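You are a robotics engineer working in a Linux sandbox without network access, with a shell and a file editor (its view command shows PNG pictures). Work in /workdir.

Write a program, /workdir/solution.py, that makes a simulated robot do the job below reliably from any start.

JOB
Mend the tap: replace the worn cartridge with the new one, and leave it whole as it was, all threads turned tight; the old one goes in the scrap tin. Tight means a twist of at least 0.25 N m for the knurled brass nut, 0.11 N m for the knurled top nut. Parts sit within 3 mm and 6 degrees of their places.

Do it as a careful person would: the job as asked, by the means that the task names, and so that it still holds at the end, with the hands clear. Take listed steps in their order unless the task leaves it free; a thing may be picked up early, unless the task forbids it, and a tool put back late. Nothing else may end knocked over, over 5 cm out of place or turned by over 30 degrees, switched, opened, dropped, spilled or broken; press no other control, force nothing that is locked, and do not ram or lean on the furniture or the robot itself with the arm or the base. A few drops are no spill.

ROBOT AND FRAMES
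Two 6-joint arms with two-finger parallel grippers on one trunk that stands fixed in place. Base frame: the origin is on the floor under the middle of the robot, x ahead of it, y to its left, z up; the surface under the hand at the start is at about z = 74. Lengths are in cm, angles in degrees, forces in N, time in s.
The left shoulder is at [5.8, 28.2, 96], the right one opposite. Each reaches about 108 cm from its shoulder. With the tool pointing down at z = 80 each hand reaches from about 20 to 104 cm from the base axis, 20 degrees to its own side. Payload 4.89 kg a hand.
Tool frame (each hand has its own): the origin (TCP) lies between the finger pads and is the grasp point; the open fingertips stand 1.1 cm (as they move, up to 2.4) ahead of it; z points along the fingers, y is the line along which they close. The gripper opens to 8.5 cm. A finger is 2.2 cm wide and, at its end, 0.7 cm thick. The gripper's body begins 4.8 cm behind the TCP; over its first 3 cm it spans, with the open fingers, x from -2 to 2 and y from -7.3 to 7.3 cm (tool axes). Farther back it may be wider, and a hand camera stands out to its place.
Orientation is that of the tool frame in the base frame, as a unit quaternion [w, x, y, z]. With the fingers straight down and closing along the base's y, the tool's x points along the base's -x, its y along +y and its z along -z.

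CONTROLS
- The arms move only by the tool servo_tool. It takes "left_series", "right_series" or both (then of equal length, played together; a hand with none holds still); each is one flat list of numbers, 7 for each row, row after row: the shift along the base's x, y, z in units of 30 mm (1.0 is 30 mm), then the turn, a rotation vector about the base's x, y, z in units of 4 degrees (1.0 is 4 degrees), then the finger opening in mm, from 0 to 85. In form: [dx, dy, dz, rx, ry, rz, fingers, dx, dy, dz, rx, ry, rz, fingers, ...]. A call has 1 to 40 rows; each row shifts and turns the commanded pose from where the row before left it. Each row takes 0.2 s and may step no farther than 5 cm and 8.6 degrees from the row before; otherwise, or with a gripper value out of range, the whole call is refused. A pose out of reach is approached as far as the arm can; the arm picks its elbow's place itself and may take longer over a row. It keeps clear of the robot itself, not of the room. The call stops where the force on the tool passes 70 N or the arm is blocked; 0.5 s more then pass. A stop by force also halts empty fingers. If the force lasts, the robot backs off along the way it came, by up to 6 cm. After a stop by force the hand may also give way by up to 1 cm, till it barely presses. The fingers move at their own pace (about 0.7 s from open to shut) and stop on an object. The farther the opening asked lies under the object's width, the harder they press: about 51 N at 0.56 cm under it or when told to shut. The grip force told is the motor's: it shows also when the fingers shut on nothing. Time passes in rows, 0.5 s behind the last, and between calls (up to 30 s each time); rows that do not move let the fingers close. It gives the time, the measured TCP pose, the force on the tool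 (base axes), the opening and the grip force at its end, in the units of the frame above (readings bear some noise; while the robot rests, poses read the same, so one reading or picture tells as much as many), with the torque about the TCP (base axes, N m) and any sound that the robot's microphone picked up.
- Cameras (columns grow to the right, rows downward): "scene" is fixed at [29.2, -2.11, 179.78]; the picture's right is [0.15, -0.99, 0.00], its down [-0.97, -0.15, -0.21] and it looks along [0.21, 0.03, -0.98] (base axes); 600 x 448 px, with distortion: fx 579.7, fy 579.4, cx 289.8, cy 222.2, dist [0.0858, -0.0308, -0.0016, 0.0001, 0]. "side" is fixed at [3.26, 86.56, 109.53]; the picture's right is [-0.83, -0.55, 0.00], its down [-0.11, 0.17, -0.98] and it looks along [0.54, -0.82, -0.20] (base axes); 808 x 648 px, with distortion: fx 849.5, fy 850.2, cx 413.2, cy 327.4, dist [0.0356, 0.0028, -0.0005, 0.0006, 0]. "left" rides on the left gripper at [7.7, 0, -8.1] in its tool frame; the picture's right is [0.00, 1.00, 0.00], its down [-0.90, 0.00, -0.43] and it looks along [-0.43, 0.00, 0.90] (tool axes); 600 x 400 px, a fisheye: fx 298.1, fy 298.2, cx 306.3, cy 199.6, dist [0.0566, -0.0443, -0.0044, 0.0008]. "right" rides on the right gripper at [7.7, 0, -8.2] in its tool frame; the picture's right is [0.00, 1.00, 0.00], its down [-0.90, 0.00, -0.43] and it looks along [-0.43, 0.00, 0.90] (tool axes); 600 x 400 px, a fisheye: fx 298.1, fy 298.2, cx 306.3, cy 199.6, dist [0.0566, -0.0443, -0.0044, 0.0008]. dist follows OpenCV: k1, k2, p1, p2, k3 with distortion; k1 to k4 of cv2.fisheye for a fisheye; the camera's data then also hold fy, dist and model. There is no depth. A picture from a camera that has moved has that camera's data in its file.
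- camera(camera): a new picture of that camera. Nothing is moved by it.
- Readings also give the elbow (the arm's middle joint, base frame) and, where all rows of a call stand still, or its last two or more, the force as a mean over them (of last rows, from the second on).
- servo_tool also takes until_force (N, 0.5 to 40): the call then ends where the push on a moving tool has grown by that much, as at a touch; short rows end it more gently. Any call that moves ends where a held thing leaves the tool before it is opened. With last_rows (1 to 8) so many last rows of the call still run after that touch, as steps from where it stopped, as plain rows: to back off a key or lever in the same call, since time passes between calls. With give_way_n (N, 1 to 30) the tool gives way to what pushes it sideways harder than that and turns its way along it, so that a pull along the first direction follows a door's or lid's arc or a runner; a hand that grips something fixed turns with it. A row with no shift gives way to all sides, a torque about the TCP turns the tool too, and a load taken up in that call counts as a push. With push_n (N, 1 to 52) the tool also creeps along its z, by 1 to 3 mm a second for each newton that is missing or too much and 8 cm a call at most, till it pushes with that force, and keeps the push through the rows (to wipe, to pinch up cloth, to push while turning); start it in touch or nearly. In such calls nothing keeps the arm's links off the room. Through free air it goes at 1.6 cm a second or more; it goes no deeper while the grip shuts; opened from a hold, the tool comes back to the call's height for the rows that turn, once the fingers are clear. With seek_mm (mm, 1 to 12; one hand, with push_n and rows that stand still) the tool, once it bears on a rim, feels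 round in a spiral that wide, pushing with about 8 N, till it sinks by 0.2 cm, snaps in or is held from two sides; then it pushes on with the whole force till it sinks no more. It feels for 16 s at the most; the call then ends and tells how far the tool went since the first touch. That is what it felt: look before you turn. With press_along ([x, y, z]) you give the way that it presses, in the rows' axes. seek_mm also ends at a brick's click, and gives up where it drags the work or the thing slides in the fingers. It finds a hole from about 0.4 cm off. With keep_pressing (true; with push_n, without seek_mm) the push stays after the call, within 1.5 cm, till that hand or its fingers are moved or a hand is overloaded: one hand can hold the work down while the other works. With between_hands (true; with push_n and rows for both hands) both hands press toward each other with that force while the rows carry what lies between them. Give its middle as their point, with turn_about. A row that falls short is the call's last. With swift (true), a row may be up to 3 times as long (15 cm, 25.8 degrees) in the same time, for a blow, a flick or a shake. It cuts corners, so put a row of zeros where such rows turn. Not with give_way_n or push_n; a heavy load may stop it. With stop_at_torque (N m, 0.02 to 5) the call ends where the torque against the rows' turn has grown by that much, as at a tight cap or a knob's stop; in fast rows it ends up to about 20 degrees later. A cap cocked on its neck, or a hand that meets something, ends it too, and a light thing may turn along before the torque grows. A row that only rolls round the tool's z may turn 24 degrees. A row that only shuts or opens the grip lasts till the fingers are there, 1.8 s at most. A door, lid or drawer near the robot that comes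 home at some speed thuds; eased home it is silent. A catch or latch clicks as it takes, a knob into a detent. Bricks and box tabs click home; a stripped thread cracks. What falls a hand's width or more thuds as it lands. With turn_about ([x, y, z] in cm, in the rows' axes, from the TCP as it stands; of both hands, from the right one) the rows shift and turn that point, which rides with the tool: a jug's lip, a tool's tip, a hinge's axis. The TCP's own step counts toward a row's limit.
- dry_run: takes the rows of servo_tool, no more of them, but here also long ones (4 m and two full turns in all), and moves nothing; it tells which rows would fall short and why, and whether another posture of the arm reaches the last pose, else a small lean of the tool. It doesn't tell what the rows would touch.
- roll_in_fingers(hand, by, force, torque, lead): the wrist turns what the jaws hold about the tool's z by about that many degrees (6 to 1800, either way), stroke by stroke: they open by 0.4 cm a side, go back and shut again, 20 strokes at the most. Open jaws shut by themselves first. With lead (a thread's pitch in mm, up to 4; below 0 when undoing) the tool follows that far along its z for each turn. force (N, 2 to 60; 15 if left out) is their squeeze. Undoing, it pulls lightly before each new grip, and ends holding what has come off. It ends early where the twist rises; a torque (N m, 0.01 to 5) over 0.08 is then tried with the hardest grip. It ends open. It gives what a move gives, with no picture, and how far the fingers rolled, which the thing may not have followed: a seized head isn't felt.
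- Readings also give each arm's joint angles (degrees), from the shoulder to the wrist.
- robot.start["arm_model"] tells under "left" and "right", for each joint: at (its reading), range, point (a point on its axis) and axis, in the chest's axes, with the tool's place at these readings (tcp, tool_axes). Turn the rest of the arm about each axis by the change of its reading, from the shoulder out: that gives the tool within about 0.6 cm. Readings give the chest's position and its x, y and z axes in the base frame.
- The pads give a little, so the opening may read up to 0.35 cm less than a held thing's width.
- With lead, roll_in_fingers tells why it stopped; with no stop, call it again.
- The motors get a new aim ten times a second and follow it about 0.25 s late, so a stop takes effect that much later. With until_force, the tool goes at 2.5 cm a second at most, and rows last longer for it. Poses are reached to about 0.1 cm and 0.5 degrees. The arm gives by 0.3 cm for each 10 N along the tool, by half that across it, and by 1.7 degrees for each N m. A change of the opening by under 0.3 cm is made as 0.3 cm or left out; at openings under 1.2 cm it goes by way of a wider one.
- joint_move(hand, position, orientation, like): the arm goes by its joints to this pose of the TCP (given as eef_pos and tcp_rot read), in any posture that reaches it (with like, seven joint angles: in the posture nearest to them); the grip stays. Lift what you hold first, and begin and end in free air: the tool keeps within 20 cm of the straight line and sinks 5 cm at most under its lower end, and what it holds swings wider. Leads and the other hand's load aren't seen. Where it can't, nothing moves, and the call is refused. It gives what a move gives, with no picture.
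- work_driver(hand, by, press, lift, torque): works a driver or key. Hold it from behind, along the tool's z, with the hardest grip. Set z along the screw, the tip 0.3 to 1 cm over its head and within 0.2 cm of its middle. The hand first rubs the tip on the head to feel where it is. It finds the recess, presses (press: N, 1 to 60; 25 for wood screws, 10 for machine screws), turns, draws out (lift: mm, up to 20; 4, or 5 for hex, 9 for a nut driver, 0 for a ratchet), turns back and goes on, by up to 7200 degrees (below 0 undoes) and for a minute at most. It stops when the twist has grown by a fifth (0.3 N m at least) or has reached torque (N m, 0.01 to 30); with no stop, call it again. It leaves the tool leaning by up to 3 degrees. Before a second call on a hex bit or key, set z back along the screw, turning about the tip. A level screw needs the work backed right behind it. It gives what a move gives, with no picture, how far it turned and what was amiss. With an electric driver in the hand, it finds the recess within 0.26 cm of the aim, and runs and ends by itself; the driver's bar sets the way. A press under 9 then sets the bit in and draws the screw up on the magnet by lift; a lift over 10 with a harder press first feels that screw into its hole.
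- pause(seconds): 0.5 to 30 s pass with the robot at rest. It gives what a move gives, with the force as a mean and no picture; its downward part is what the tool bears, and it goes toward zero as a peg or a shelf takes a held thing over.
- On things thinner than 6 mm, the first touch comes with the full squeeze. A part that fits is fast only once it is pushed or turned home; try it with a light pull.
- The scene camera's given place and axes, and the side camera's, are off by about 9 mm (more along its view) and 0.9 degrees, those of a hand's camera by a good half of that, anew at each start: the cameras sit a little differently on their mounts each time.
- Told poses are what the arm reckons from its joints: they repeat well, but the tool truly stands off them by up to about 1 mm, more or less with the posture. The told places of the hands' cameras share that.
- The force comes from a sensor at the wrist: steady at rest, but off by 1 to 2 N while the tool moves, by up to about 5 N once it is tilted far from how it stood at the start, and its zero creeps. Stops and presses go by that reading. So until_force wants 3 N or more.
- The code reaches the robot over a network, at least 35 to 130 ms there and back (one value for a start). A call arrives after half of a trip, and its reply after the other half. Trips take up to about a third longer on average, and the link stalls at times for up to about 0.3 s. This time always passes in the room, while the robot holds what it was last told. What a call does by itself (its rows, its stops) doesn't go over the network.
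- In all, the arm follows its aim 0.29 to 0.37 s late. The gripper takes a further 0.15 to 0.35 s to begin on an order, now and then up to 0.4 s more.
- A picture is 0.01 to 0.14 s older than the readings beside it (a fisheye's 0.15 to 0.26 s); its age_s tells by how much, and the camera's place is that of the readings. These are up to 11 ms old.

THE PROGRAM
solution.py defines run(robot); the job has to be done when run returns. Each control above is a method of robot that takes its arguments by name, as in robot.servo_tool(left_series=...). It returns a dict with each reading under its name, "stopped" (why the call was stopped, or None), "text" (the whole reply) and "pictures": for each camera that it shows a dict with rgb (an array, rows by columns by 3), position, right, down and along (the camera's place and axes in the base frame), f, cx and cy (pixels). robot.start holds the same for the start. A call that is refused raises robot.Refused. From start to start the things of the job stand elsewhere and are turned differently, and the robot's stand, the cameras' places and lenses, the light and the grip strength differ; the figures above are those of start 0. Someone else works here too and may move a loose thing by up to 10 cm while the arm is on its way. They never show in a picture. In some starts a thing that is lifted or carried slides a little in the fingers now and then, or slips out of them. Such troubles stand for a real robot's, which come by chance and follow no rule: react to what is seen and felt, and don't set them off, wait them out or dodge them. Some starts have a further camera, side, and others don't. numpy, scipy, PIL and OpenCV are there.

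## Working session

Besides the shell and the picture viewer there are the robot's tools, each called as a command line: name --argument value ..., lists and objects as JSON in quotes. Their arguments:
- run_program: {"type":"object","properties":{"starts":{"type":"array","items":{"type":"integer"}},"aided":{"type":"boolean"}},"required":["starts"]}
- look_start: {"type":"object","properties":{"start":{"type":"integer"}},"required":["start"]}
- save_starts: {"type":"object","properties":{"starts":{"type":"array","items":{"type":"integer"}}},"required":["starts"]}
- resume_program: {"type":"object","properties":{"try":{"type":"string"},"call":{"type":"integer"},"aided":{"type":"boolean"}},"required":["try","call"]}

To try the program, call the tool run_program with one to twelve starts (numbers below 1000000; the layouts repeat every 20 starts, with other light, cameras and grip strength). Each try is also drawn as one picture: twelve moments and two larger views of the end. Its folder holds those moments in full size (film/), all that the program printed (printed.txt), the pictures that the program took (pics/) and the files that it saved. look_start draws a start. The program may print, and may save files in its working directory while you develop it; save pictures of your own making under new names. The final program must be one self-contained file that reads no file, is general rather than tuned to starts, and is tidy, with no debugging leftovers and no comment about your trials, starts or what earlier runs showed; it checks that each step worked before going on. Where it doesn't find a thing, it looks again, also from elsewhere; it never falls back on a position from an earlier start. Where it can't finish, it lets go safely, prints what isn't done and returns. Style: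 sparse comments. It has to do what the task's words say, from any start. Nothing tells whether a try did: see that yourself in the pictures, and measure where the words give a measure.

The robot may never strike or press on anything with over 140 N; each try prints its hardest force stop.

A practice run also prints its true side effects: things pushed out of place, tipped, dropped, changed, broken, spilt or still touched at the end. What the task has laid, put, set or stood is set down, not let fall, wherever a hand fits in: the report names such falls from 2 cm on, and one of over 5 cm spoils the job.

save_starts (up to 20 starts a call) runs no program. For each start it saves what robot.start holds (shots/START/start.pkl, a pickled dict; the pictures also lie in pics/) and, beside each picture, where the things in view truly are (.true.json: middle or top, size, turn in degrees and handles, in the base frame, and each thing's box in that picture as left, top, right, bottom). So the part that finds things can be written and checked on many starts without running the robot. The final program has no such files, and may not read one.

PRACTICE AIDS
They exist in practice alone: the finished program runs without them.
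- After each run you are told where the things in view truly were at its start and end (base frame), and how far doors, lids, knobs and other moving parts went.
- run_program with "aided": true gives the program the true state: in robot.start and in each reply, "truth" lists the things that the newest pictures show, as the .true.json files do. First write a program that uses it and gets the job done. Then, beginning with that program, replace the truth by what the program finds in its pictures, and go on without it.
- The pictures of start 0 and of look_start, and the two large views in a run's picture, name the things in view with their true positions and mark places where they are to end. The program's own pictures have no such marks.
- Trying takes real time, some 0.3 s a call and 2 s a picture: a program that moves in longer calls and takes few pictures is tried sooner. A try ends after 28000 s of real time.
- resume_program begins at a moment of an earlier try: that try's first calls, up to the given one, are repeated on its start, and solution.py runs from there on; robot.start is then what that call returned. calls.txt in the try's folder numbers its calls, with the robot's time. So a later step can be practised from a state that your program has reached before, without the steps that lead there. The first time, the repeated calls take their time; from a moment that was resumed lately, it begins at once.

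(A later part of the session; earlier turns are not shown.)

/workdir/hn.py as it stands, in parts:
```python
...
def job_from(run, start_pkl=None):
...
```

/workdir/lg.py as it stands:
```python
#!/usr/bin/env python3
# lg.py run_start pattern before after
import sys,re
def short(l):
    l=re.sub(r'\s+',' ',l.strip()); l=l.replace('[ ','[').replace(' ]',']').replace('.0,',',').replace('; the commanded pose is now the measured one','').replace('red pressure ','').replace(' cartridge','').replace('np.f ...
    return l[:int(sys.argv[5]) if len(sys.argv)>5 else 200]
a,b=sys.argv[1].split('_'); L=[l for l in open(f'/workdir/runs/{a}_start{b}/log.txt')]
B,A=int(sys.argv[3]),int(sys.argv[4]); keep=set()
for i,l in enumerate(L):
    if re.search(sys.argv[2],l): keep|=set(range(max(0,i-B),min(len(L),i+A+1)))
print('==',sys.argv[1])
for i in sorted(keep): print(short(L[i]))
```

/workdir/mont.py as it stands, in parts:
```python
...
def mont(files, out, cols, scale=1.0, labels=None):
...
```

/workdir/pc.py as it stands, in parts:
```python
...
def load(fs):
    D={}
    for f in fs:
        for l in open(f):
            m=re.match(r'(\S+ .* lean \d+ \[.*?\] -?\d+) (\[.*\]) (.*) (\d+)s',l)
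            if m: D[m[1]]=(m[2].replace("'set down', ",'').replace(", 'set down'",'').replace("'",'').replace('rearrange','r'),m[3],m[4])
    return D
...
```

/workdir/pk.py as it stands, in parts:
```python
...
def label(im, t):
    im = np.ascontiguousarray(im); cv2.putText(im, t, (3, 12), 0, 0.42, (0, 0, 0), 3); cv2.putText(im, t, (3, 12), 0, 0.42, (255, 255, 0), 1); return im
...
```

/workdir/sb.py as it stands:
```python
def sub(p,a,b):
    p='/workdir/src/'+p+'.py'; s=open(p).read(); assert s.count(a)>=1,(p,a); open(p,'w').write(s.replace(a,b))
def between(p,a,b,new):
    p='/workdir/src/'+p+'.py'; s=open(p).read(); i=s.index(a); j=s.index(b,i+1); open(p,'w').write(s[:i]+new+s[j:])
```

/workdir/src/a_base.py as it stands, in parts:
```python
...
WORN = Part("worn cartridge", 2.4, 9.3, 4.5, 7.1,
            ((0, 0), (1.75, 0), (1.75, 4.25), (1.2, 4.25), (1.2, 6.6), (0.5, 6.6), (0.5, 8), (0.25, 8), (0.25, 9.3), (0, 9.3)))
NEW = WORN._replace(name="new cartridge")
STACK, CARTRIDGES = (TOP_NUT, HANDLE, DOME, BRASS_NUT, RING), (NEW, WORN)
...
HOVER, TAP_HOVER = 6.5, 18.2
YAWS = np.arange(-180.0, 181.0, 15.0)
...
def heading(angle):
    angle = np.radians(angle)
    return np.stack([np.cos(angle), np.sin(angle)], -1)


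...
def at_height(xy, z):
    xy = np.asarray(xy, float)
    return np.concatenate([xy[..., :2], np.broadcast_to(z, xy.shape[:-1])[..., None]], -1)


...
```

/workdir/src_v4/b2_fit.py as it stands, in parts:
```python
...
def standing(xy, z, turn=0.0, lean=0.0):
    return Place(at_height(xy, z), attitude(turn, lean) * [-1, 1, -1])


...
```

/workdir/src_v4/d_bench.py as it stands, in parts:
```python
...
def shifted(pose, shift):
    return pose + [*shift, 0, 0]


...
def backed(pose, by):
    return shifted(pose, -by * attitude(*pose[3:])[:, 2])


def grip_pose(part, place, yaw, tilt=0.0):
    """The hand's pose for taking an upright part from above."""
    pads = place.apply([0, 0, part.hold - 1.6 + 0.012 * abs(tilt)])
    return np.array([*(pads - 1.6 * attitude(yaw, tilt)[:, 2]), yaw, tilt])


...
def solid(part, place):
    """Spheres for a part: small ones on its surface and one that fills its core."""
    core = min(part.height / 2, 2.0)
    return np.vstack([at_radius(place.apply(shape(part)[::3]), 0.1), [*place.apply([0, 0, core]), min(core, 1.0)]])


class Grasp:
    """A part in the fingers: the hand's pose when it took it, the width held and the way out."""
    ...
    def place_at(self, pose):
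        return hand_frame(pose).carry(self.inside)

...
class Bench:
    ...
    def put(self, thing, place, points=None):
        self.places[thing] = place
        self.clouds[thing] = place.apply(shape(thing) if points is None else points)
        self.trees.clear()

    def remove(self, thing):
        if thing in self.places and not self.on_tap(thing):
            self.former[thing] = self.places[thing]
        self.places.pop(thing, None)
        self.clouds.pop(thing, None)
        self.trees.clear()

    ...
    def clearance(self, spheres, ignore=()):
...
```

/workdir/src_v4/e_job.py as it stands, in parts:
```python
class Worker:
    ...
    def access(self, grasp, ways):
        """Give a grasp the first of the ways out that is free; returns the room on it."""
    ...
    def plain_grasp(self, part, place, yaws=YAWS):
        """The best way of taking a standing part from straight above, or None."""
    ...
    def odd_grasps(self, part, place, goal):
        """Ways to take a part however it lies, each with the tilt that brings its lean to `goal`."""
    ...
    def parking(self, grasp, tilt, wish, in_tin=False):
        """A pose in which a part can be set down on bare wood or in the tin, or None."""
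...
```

```bash
cd /workdir && cat cl.py && ls runs/035_start416 && ls runs/035_start416/pics | grep png | wc -l && grep -n camera runs/035_start416/calls.txt | awk '{printf "%s ", $2}'; md5sum solution.py runs/035_start416/solution.py
```

```text
# loader for clean runs (pics/*.png + json)
from hn import *
import json
def clean(run):
    a,b=run.split('_'); out=[]
    for f in sorted(glob.glob(f'/workdir/runs/{a}_start{b}/pics/*.png')):
        if 'scene' in f or 'side' in f or '/000_' in f: continue
        d=json.load(open(f[:-4]+'.json')); d['rgb']=cv2.imread(f)[...,::-1].copy(); d['file']=f.split('/')[-1]; out.append(d)
    return out
def calib(ds,tap):
    shots=[Shot(d) for d in ds[2:15]]
    return calibrate(shots,np.array(tap,float),74+TAP_HEIGHT)
calls.txt
film
film.png
pics
printed.txt
solution.py
133
6.7 6.8 6.9 14.1 16.6 19.1 22.4 25.9 30.8 33.7 35.7 37.4 39.5 42.9 44.6 46.8 60.2 62.8 65.3 175.1 177.8 180.3 208.3 210.8 213.3 241.9 244.9 247.4 354.6 357.1 359.7 390.0 392.5 395.1 424.6 427.1 429.6 434.1 436.6 439.2 443.9 447.4 453.4 457.9 465.7 493.1 497.1 501.9 505.2 520.6 523.1 525.6 530.5 533.6 539.6 543.0 566.8 570.6 573.5 576.3 591.1 593.6 596.2 602.5 606.4 611.0 613.1 623.4 627.3 632.1 633.9 647.0 649.5 652.0 656.8 660.7 665.5 667.2 680.3 682.9 685.4 690.0 694.0 700.0 701.7 714.4 716.9 719.4 724.0 727.9 732.9 734.6 765.8 769.6 773.3 776.7 790.3 792.5 806.0 840.2 844.6 847.1 849.6 854.1 867.5 879.1 881.7 884.2 889.1 903.8 1005.2 1007.7 1010.2 1014.9 1029.4 1057.7 1060.2 1062.8 1067.1 1082.2 1090.9 1094.9 1097.4 1099.9 1104.3 1119.7 1233.0 1235.5 1238.0 2e4e4f239d04c6ea1771cbd21b0312af  solution.py
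2e4e4f239d04c6ea1771cbd21b0312af  runs/035_start416/solution.py
```

```bash
cd /workdir && cat > cm.py <<'E'
import sys, glob, cv2, pk
a,b=sys.argv[1].split('_'); cols,sc=int(sys.argv[2]),float(sys.argv[3])
F=[f for f in sorted(glob.glob(f'runs/{a}_start{b}/pics/*.png')) if '/000_' not in f]
T=[l.split()[1] for l in open(f'runs/{a}_start{b}/calls.txt') if 'camera' in l]
ims=[pk.label(cv2.resize(cv2.imread(F[i])[...,::-1],None,fx=sc,fy=sc,interpolation=cv2.INTER_AREA),'%d %s'%(i,T[i])) for i in map(int,sys.argv[4:])]
pk.mont(ims,cols); print(len(F),len(T))
E
python3 cm.py 035_416 4 0.6 38 40 41 42 43 44 45 46 47 48 52 53 56 57 58 59
```

```text
129 129
```

View /workdir/v/m.png

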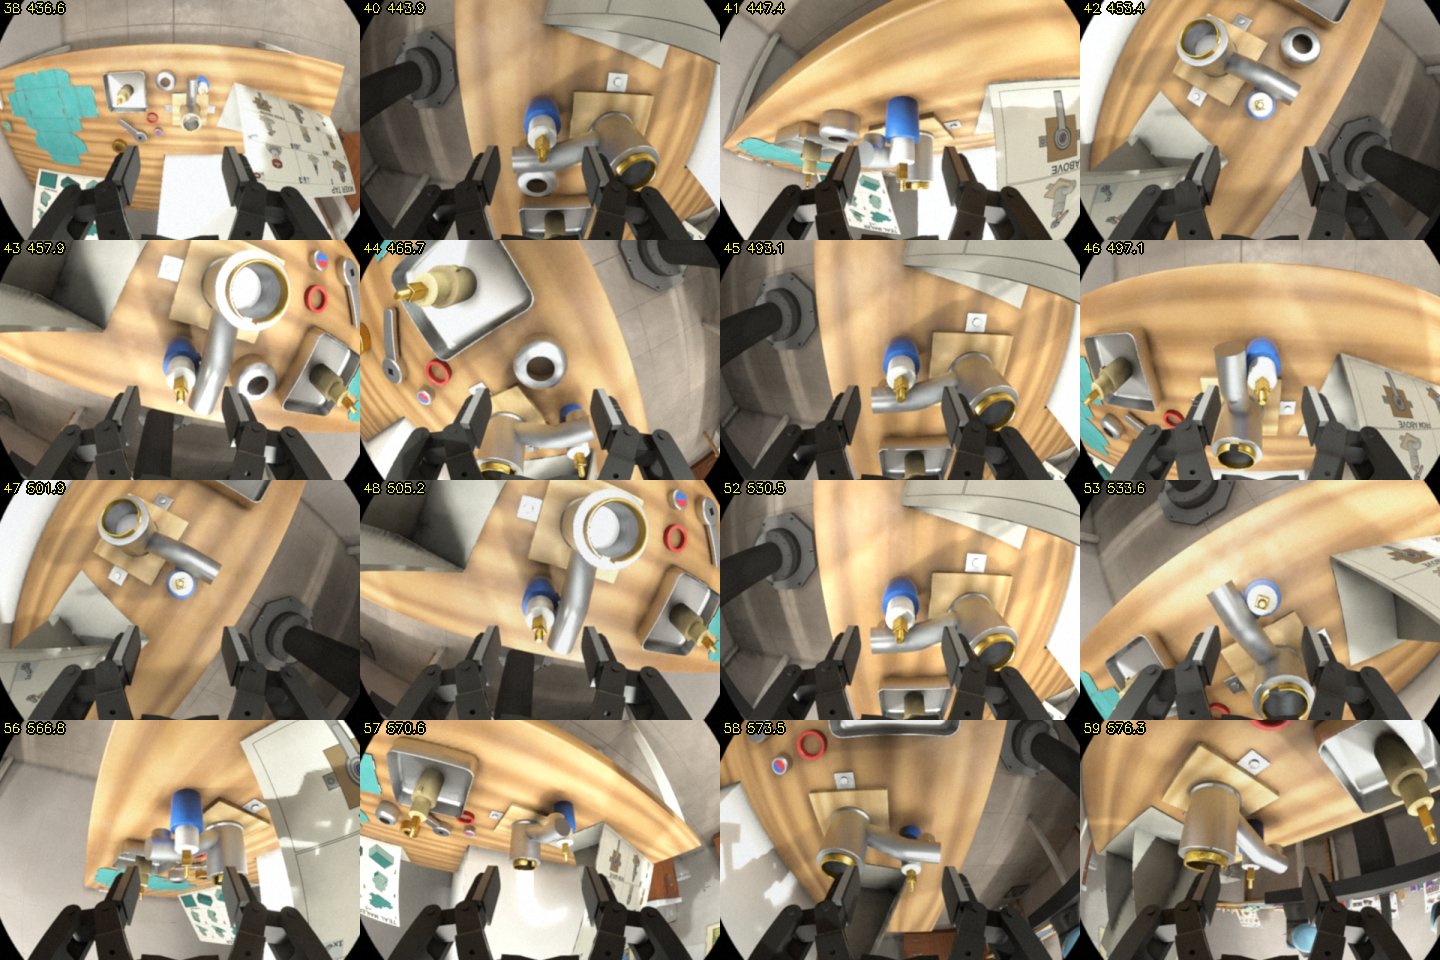

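```bash
cd /workdir && cat t_plan.py | cut -c1-220; cat hn.py | cut -c1-200; for r in 025_116 026_156 019_16; do python3 lg.py $r 'rearrange new|inspect new' 0 0 190 2>/dev/null | head -4; done
```

```text
# offline: random resting places, is there a plan to get the part upright and handy?
import sys, time
from hn import *
RUNS='017_0 018_1 018_2 019_3 018_4 017_5 019_6 019_7 016_8 017_9 019_10 018_12 018_13 018_14 018_15 019_16 019_17 019_18 019_19'.split()
seed=int(sys.argv[1]); N=int(sys.argv[2]); only=sys.argv[3:] 
rng=np.random.default_rng(seed); log=[]
class Sim(Job):
    def snap(s,*a): pass
    def inspect(s,part,place,least=0): return resting(part,at_height(place.apply(middle(part)),s.bench.table+TIN_FLOOR*s.bench.in_tin(place.at)),place.turn) if place.lean<6 else place
    def go(s,goal,trim=False):
        if s.margin(goal)<0.1: raise Setback('no room')
        s.route(goal); s.arm.pose=np.array(goal,float)
    def check_grip(s): pass
    def close_in(s,*p): s.arm.pose=np.array(p[-1])
    def lower(s,z,*a,**k): s.arm.pose[2]=z; return 0.0
    def take(s,part,yaws=YAWS):
        g=s.plain_grasp(part,s.bench.places[part],yaws)
        if g: log.append('clear'); s.pick(g)
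        return bool(g)
def fake(arm):
    def move(*g,**k): arm.pose=np.array(g[-1],float)
    arm.move=move; arm.send=lambda *a,**k:None
G['note']=lambda *a: log.append(a[0]+(str(a[2]) if a[0]=='rearrange' else '')) if a[0]!='set down' else 0
for run in RUNS[seed%2::2]:
    job,_=job_from(run); job.__class__=Sim; b=job.bench; fake(job.arm); job.arm.pose=job.view_poses[1].copy()
    for part in STACK:
        g=Grasp(part,b.places[part],grip_pose(part,b.places[part],15)); b.remove(part); b.put(part,g.place_at(job.parking(g,0,15)))
    b.remove(WORN); b.put(WORN,standing(b.tin_spots()[0],b.table+TIN_FLOOR))
    base=dict(b.places); bare=b.bare.copy()
    for k in range(N):
        part=PARTS[rng.integers(7)]; b.bare=bare.copy()
        if only and part.name.split()[0] not in only: part=[p for p in PARTS if p.name.split()[0]==only[0]][0]
        for p in PARTS: b.put(p,base[p])
        b.remove(part)
        if part is not WORN and part is not NEW: b.put(NEW,b.seat(NEW))
        while True:
            lean=90 if part in CARTRIDGES else rng.choice([0,180,180,90] if part not in (HANDLE,RING) else [0,180] if part is HANDLE else [0,0,90])
            xy=b.tap[:2]+rng.normal(0,9,2); z=b.table+TIN_FLOOR*b.in_tin(at_height(xy,74))
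            if np.abs(xy-b.tap[:2]).max()<4.3: z=b.table+0.9
            pl=resting(part,at_height(xy,z),rng.uniform(-180,180),lean); pts=pl.apply(shape(part))
            if b.clearance(at_radius(pts+[0,0,0.25*(z>74.5)],0.0))>0.22 and abs(pts[:,0]-b.tap[0]).max()<17.3: break
        b.put(part,pl); log.clear(); t=time.time(); res='loop'; job.arm.pose=job.view_poses[1].copy(); job.grasp=None; job.arm.loaded=False
        try:
            for i in range(6):
                if (b.in_tin(b.clouds[part]) if part is WORN else job.plain_grasp(part,b.places[part])): res='ok'; break
                job.arm.pose=job.view_poses[1].copy(); job.rearrange(part,0,part is WORN)
        except Setback as e: res=str(e)
        print(run,part.name,'lean',lean,(xy-b.tap[:2]).round(1),round(pl.turn),log,res,'%.0fs'%(time.time()-t),flush=True)
# offline harness
import pk, tl, numpy as np, cv2, pickle, glob, time
src=''.join(open(f'/workdir/src/{n}.py').read() for n in ('a_base','b_see','b2_fit','c_arm','d_bench','e_job'))
G={'__name__':'sol'}; exec(compile(src,'sol','exec'),G); G['note']=lambda *a: print('  note',*a) if G.get('VERB') else None
globals().update({k:v for k,v in G.items() if not k.startswith('__')})
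np.set_printoptions(precision=2, suppress=True, linewidth=200)
class R: pass
def job_from(run, start_pkl=None):
    n=int(run.split('_')[1])%20
    r=R(); r.start=pickle.load(open(glob.glob(f'/workdir/shots/{n}/start.pkl')[0],'rb'))
    job=Job(r); fs=pk.path(run+'/overview'); last=pk.load(fs[5]); mount=last['mount']
    if last['side']=='left': job.arms.reverse()
    job.arm=job.arms[0]; job.arm.mount=mount
    shots=[Shot(pk.load(f),mount) for f in fs[:5]]
    t=[t for t in pk.load(fs[0])['truth']+pk.load(fs[1])['truth'] if t['name']=='chrome dome'][0]; tap=np.array([*t['centre'][:2],74.0])
    job.view_poses=[job.within_reach([*(tap+o),yaw,5]) for *o,yaw in VIEWS]
    job.first_views=shots; job.set_up(tap,shots)
    return job,[Shot(pk.load(f),mount) for f in fs]
def draw(job,sc=4,extra=()):
    b=job.bench; im=np.where(b.bare[...,None],np.uint8([200,170,120]),np.uint8([40,40,40])); im[b.covered(b.clouds)]=(60,90,220)
    for pts,col in extra:
        if len(pts): im[b.cells(pts)]=col
    return cv2.resize(im[::-1,::-1].copy(),None,fx=sc,fy=sc,interpolation=cv2.INTER_NEAREST)
== 026_156
[489.9] inspect new [69.69 5.66 73.99] (([69.68, 5.55, 74.1]), ([0. , 0.02, 1.]), (-0.6185573526046696)) 0.47
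[530.4] inspect new [67.18 9.93 73.99] (([65.44, 11.8 , 75.64]), ([0.09, -0.99, -0.05]), (-26.44005551035582)) 0.15
[566.2] inspect new [61.2 3.52 73.99] (([64.49, 3.51, 75.74]), ([-1. , 0.01, 0.01]), (2.764012965826252)) 0.56
== 019_16
[571.3] inspect new [69.72 5.53 73.95] (([69.66, 5.51, 74.]), ([0.01, 0.02, 1.]), (4.863981780397211)) 0.35
[613.0] inspect new [69.72 5.53 73.95] (([69.66, 5.52, 74.02]), ([0.01, 0.01, 1.]), (1.3154680339744673)) 0.35
[654.8] inspect new [69.72 5.53 73.95] (([69.64, 5.52, 74.04]), ([0.02, 0.01, 1.]), (0.676830769396699)) 0.35
```

```bash
cd /workdir && python3 lg.py 026_156 'STEP fit the new' 0 32 170 | grep -v 'find_\|still\|suspect' | cut -c1-170 | head -18; cat > t_16.py <<'E'
from hn import *
job,_=job_from('019_16'); b=job.bench
for part in STACK:
    g=Grasp(part,b.places[part],grip_pose(part,b.places[part],15)); b.remove(part); b.put(part,g.place_at(job.parking(g,0,15)))
b.remove(WORN)
for dx in (-0.15,0.1):
  for dy in (-0.25,-0.1,0,0.1,0.25,0.5):
    p=standing((69.8+dx,5.5+dy),74); b.put(NEW,p)
    pg=job.plain_grasp(NEW,p); og=job.odd_grasps(NEW,p,0)
    print(dx,dy,'plain',pg and pg.pose[3],'odd',len(og),[(g.pose[3:].tolist(),np.round(g.way[-1],1).tolist()) for g,f in og[:3]], round(b.clearance(solid(NEW,p),(NEW,)),2))
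E
python3 t_16.py
```

```text
== 026_156
[458.2] STEP fit the new
[466.4] pic 057_overview [63.58 17.95 112.05 -0.24 8.02]
[468.7] pic 058_overview [64.49 0.87 112.07 -0.12 5.04]
[471.1] pic 059_overview [70.51 -13.09 110.07 -0. 4.93]
[476.1] pic 060_close_looks_new [69.81 5.54 84.52 -89.92 -0.]
[479.4] pic 061_close_looks_new [64.78 8.48 82.46 -30.22 39.74]
[486.8] pic 062_close_looks_new [67.48 9.5 87.77 120.05 -20.07]
[489.9] pic 063_close_looks_new [69.73 5.56 84.56 195.17 -0.02]
[489.9] inspect new [69.69 5.66 73.99] (([69.68, 5.55, 74.1]), ([0. , 0.02, 1.]), (-0.6185573526046696)) 0.47
[489.9] drag new [69.68 5.6 85.69 -105. 0.] [-2.5 4.33 0.]
[519.8] pic 064_close_looks_new [65.72 12.55 83.91 -59.9 20.25] new(59.9, 4.4, 75.7, -90, 90)
[522.6] pic 065_close_looks_new [64.2 9.91 83.97 0.39 20.17] new(59.9, 3.4, 75.6, -90, 90)
[526.8] pic 066_close_looks_new [68.8 7.19 83.96 120.22 19.95]
[530.4] pic 067_close_looks_new [67.34 9.83 84.46 165.3 -0.07]
[530.4] inspect new [67.18 9.93 73.99] (([65.44, 11.8 , 75.64]), ([0.09, -0.99, -0.05]), (-26.44005551035582)) 0.15
[530.4] SETBACK the new is not where it was
[538.2] pic 068_overview [63.53 18.01 111.99 0.1 8.02]
-0.15 -0.25 plain None odd 0 [] -0.06
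-0.15 -0.1 plain None odd 0 [] -0.0
-0.15 0 plain None odd 0 [] 0.04
-0.15 0.1 plain None odd 0 [] 0.12
-0.15 0.25 plain None odd 0 [] 0.26
-0.15 0.5 plain None odd 2 [([90.0, -15.0], [0.0, 1.7, 6.3]), ([-90.0, 15.0], [-0.0, 1.7, 6.3])] 0.51
0.1 -0.25 plain None odd 0 [] -0.02
0.1 -0.1 plain None odd 0 [] 0.02
0.1 0 plain None odd 0 [] 0.06
0.1 0.1 plain None odd 0 [] 0.13
0.1 0.25 plain None odd 0 [] 0.27
0.1 0.5 plain None odd 2 [([-90.0, 15.0], [-0.0, 1.7, 6.3]), ([90.0, -15.0], [0.0, 1.7, 6.3])] 0.51
```

```bash
cd /workdir && python3 - <<'E'
from sb import sub
sub('e_job','''    def spare_grasps(self, part, place):
        """Ways to move a part just as it lies: by the neck, by the lever, or by its two faces."""
''','''    def edge_grasps(self, part, place):
        """Ways to take a standing part off the middle of the pads, and draw it away from what it stands against."""
        found = []
        for yaw, side in product(YAWS, (1, -1)):
            away = at_height(side * heading(yaw), 0.0)
            grasp = Grasp(part, place, shifted(grip_pose(part, place, yaw), 0.6 * away))
            room = self.access(grasp, [[2 * away + [0, 0, 0.4], 2.5 * away + [0, 0, HOVER]]])
            if room:
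                found.append((room, grasp))
        return [(grasp, 0.0) for _, grasp in sorted(found, key=lambda entry: -entry[0])]

    def spare_grasps(self, part, place):
        """Ways to move a part just as it lies: by the neck, by the lever, or by its two faces."""
''')
sub('e_job','''        else:
            return []
        poses = [backed(np.array([*(point''','''        else:
            return self.edge_grasps(part, place) if place.lean < 6 else []
        poses = [backed(np.array([*(point''')
E
sed -i 's/og=job.odd_grasps(NEW,p,0)/og=job.odd_grasps(NEW,p,0) or job.spare_grasps(NEW,p)/' t_16.py; python3 t_16.py; python3 - <<'E'
import glob,json
for n in range(20):
    T={}
    for f in glob.glob(f'/workdir/shots/{n}/**/*.true.json',recursive=True):
        d=json.load(open(f)); d=d if isinstance(d,list) else d.get('things',d)
        for t in d: T[t['name']]=t
    c=T['chrome dome']['centre']; g=lambda k:[round(T[k]['centre'][i]-c[i],1) for i in (0,1)] if k in T and 'centre' in T[k] else None
    print(n,c[:2],g('new cartridge'),g('scrap tin'),end=' | ')
E
```

```text
-0.15 -0.25 plain None odd 2 [([-90.0, 0.0], [-0.0, 2.5, 6.5]), ([90.0, 0.0], [0.0, 2.5, 6.5])] -0.06
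-0.15 -0.1 plain None odd 2 [([-90.0, 0.0], [-0.0, 2.5, 6.5]), ([90.0, 0.0], [0.0, 2.5, 6.5])] -0.0
-0.15 0 plain None odd 2 [([-90.0, 0.0], [-0.0, 2.5, 6.5]), ([90.0, 0.0], [0.0, 2.5, 6.5])] 0.04
-0.15 0.1 plain None odd 5 [([-90.0, 0.0], [-0.0, 2.5, 6.5]), ([90.0, 0.0], [0.0, 2.5, 6.5]), ([-75.0, 0.0], [-0.6, 2.4, 6.5])] 0.12
-0.15 0.25 plain None odd 5 [([-90.0, 0.0], [-0.0, 2.5, 6.5]), ([90.0, 0.0], [0.0, 2.5, 6.5]), ([-75.0, 0.0], [-0.6, 2.4, 6.5])] 0.26
-0.15 0.5 plain None odd 2 [([90.0, -15.0], [0.0, 1.7, 6.3]), ([-90.0, 15.0], [-0.0, 1.7, 6.3])] 0.51
0.1 -0.25 plain None odd 2 [([-90.0, 0.0], [-0.0, 2.5, 6.5]), ([90.0, 0.0], [0.0, 2.5, 6.5])] -0.02
0.1 -0.1 plain None odd 2 [([-90.0, 0.0], [-0.0, 2.5, 6.5]), ([90.0, 0.0], [0.0, 2.5, 6.5])] 0.02
0.1 0 plain None odd 2 [([-90.0, 0.0], [-0.0, 2.5, 6.5]), ([90.0, 0.0], [0.0, 2.5, 6.5])] 0.06
0.1 0.1 plain None odd 5 [([-90.0, 0.0], [-0.0, 2.5, 6.5]), ([90.0, 0.0], [0.0, 2.5, 6.5]), ([-75.0, 0.0], [-0.6, 2.4, 6.5])] 0.13
0.1 0.25 plain None odd 5 [([-90.0, 0.0], [-0.0, 2.5, 6.5]), ([90.0, 0.0], [0.0, 2.5, 6.5]), ([-75.0, 0.0], [-0.6, 2.4, 6.5])] 0.27
0.1 0.5 plain None odd 2 [([-90.0, 15.0], [-0.0, 1.7, 6.3]), ([90.0, -15.0], [0.0, 1.7, 6.3])] 0.51
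0 [58.0, 3.0] [-11.7, -2.8] [-6.0, -17.5] | 1 [83.0, -7.0] [10.8, -0.2] [-6.0, -17.5] | 2 [83.0, 8.0] [10.5, -4.6] [-6.0, -17.5] | 3 [83.0, 8.0] [-10.8, 7.6] None | 4 [58.0, -7.0] [-9.6, 15.3] [-11.1, -2.4] | 5 [83.0, 8.0] [9.8, -8.7] [-6.0, -17.5] | 6 [83.0, -2.0] [-11.0, 15.4] [-6.0, -17.5] | 7 [83.0, 8.0] [-11.0, 14.5] [-6.0, -17.5] | 8 [68.0, 8.0] [-8.1, 6.5] [-6.0, -17.5] | 9 [83.0, 8.0] [-6.9, 7.1] None | 10 [73.0, 13.0] [-11.3, 10.2] [-6.0, -17.5] | 11 [83.0, 3.0] [-8.5, 4.3] None | 12 [83.0, 3.0] [-4.3, 26.1] [-11.5, 2.0] | 13 [78.0, 13.0] [9.7, 2.3] [-6.0, -17.5] | 14 [73.0, -2.0] [-10.1, 15.6] [-6.0, -17.5] | 15 [78.0, 8.0] [13.5, -12.3] [-6.0, -17.5] | 16 [78.0, 3.0] [-8.2, 2.5] [-6.0, -17.5] | 17 [73.0, 3.0] [-12.4, -6.7] [-6.0, -17.5] | 18 [83.0, -7.0] [-8.0, -5.5] [-6.0, -17.5] | 19 [73.0, 13.0] [-12.5, -3.1] [-6.0, -17.5] | 
```

```bash
cd /workdir; ls; wc -l src/*.py solution.py; md5sum solution.py; diff -r src src_v4 | head -100
```

```text
cl.py
cm.py
dev.py
dr.py
ds.pkl
ds.py
ed1.py
ed2.py
ed3.py
ed4.py
ed5.py
ed6.py
ed7.py
fin.sh
hn.py
lg.py
lint.py
mk.sh
mont.py
moved.py
o0.txt
o1.txt
ov.py
p10.txt
p11.txt
pc.py
pics
pk.py
probe.py
ps.py
q10.txt
q11.txt
runs
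sb.py
see.py
see2.py
shots
slides.py
sm.py
solution.py
src
src_v1
src_v2
src_v3
src_v4
start0
t1.py
t_16.py
t_acc.py
t_d3.py
t_dbg.py
t_dbg2.py
t_e.py
t_h.py
t_h2.py
t_h3.py
t_h4.py
t_l.py
t_l2.py
t_l3.py
t_lg.py
t_neck.py
t_ov.py
t_plan.py
t_plan2.py
t_prof.py
t_r.py
t_sd.py
t_se.py
t_se2.py
t_sp.py
t_st.py
t_st2.py
t_tin.py
t_w.py
t_x.py
tl.py
tr.py
tr2.py
v
   130 src/a_base.py
   223 src/b2_fit.py
   199 src/b_see.py
   146 src/c_arm.py
   270 src/d_bench.py
   934 src/e_job.py
    50 src/z_dev.py
     9 src/z_scen.py
    43 src/z_survey.py
  1858 solution.py
  3862 total
2e4e4f239d04c6ea1771cbd21b0312af  solution.py
diff -r src/e_job.py src_v4/e_job.py
376,386d375
<     def edge_grasps(self, part, place):
<         """Ways to take a standing part off the middle of the pads, and draw it away from what it stands against."""
<         found = []
<         for yaw, side in product(YAWS, (1, -1)):
<             away = at_height(side * heading(yaw), 0.0)
<             grasp = Grasp(part, place, shifted(grip_pose(part, place, yaw), 0.6 * away))
<             room = self.access(grasp, [[2 * away + [0, 0, 0.4], 2.5 * away + [0, 0, HOVER]]])
<             if room:
<                 found.append((room, grasp))
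<         return [(grasp, 0.0) for _, grasp in sorted(found, key=lambda entry: -entry[0])]
< 
397c386
<             return self.edge_grasps(part, place) if place.lean < 6 else []
---
>             return []
```

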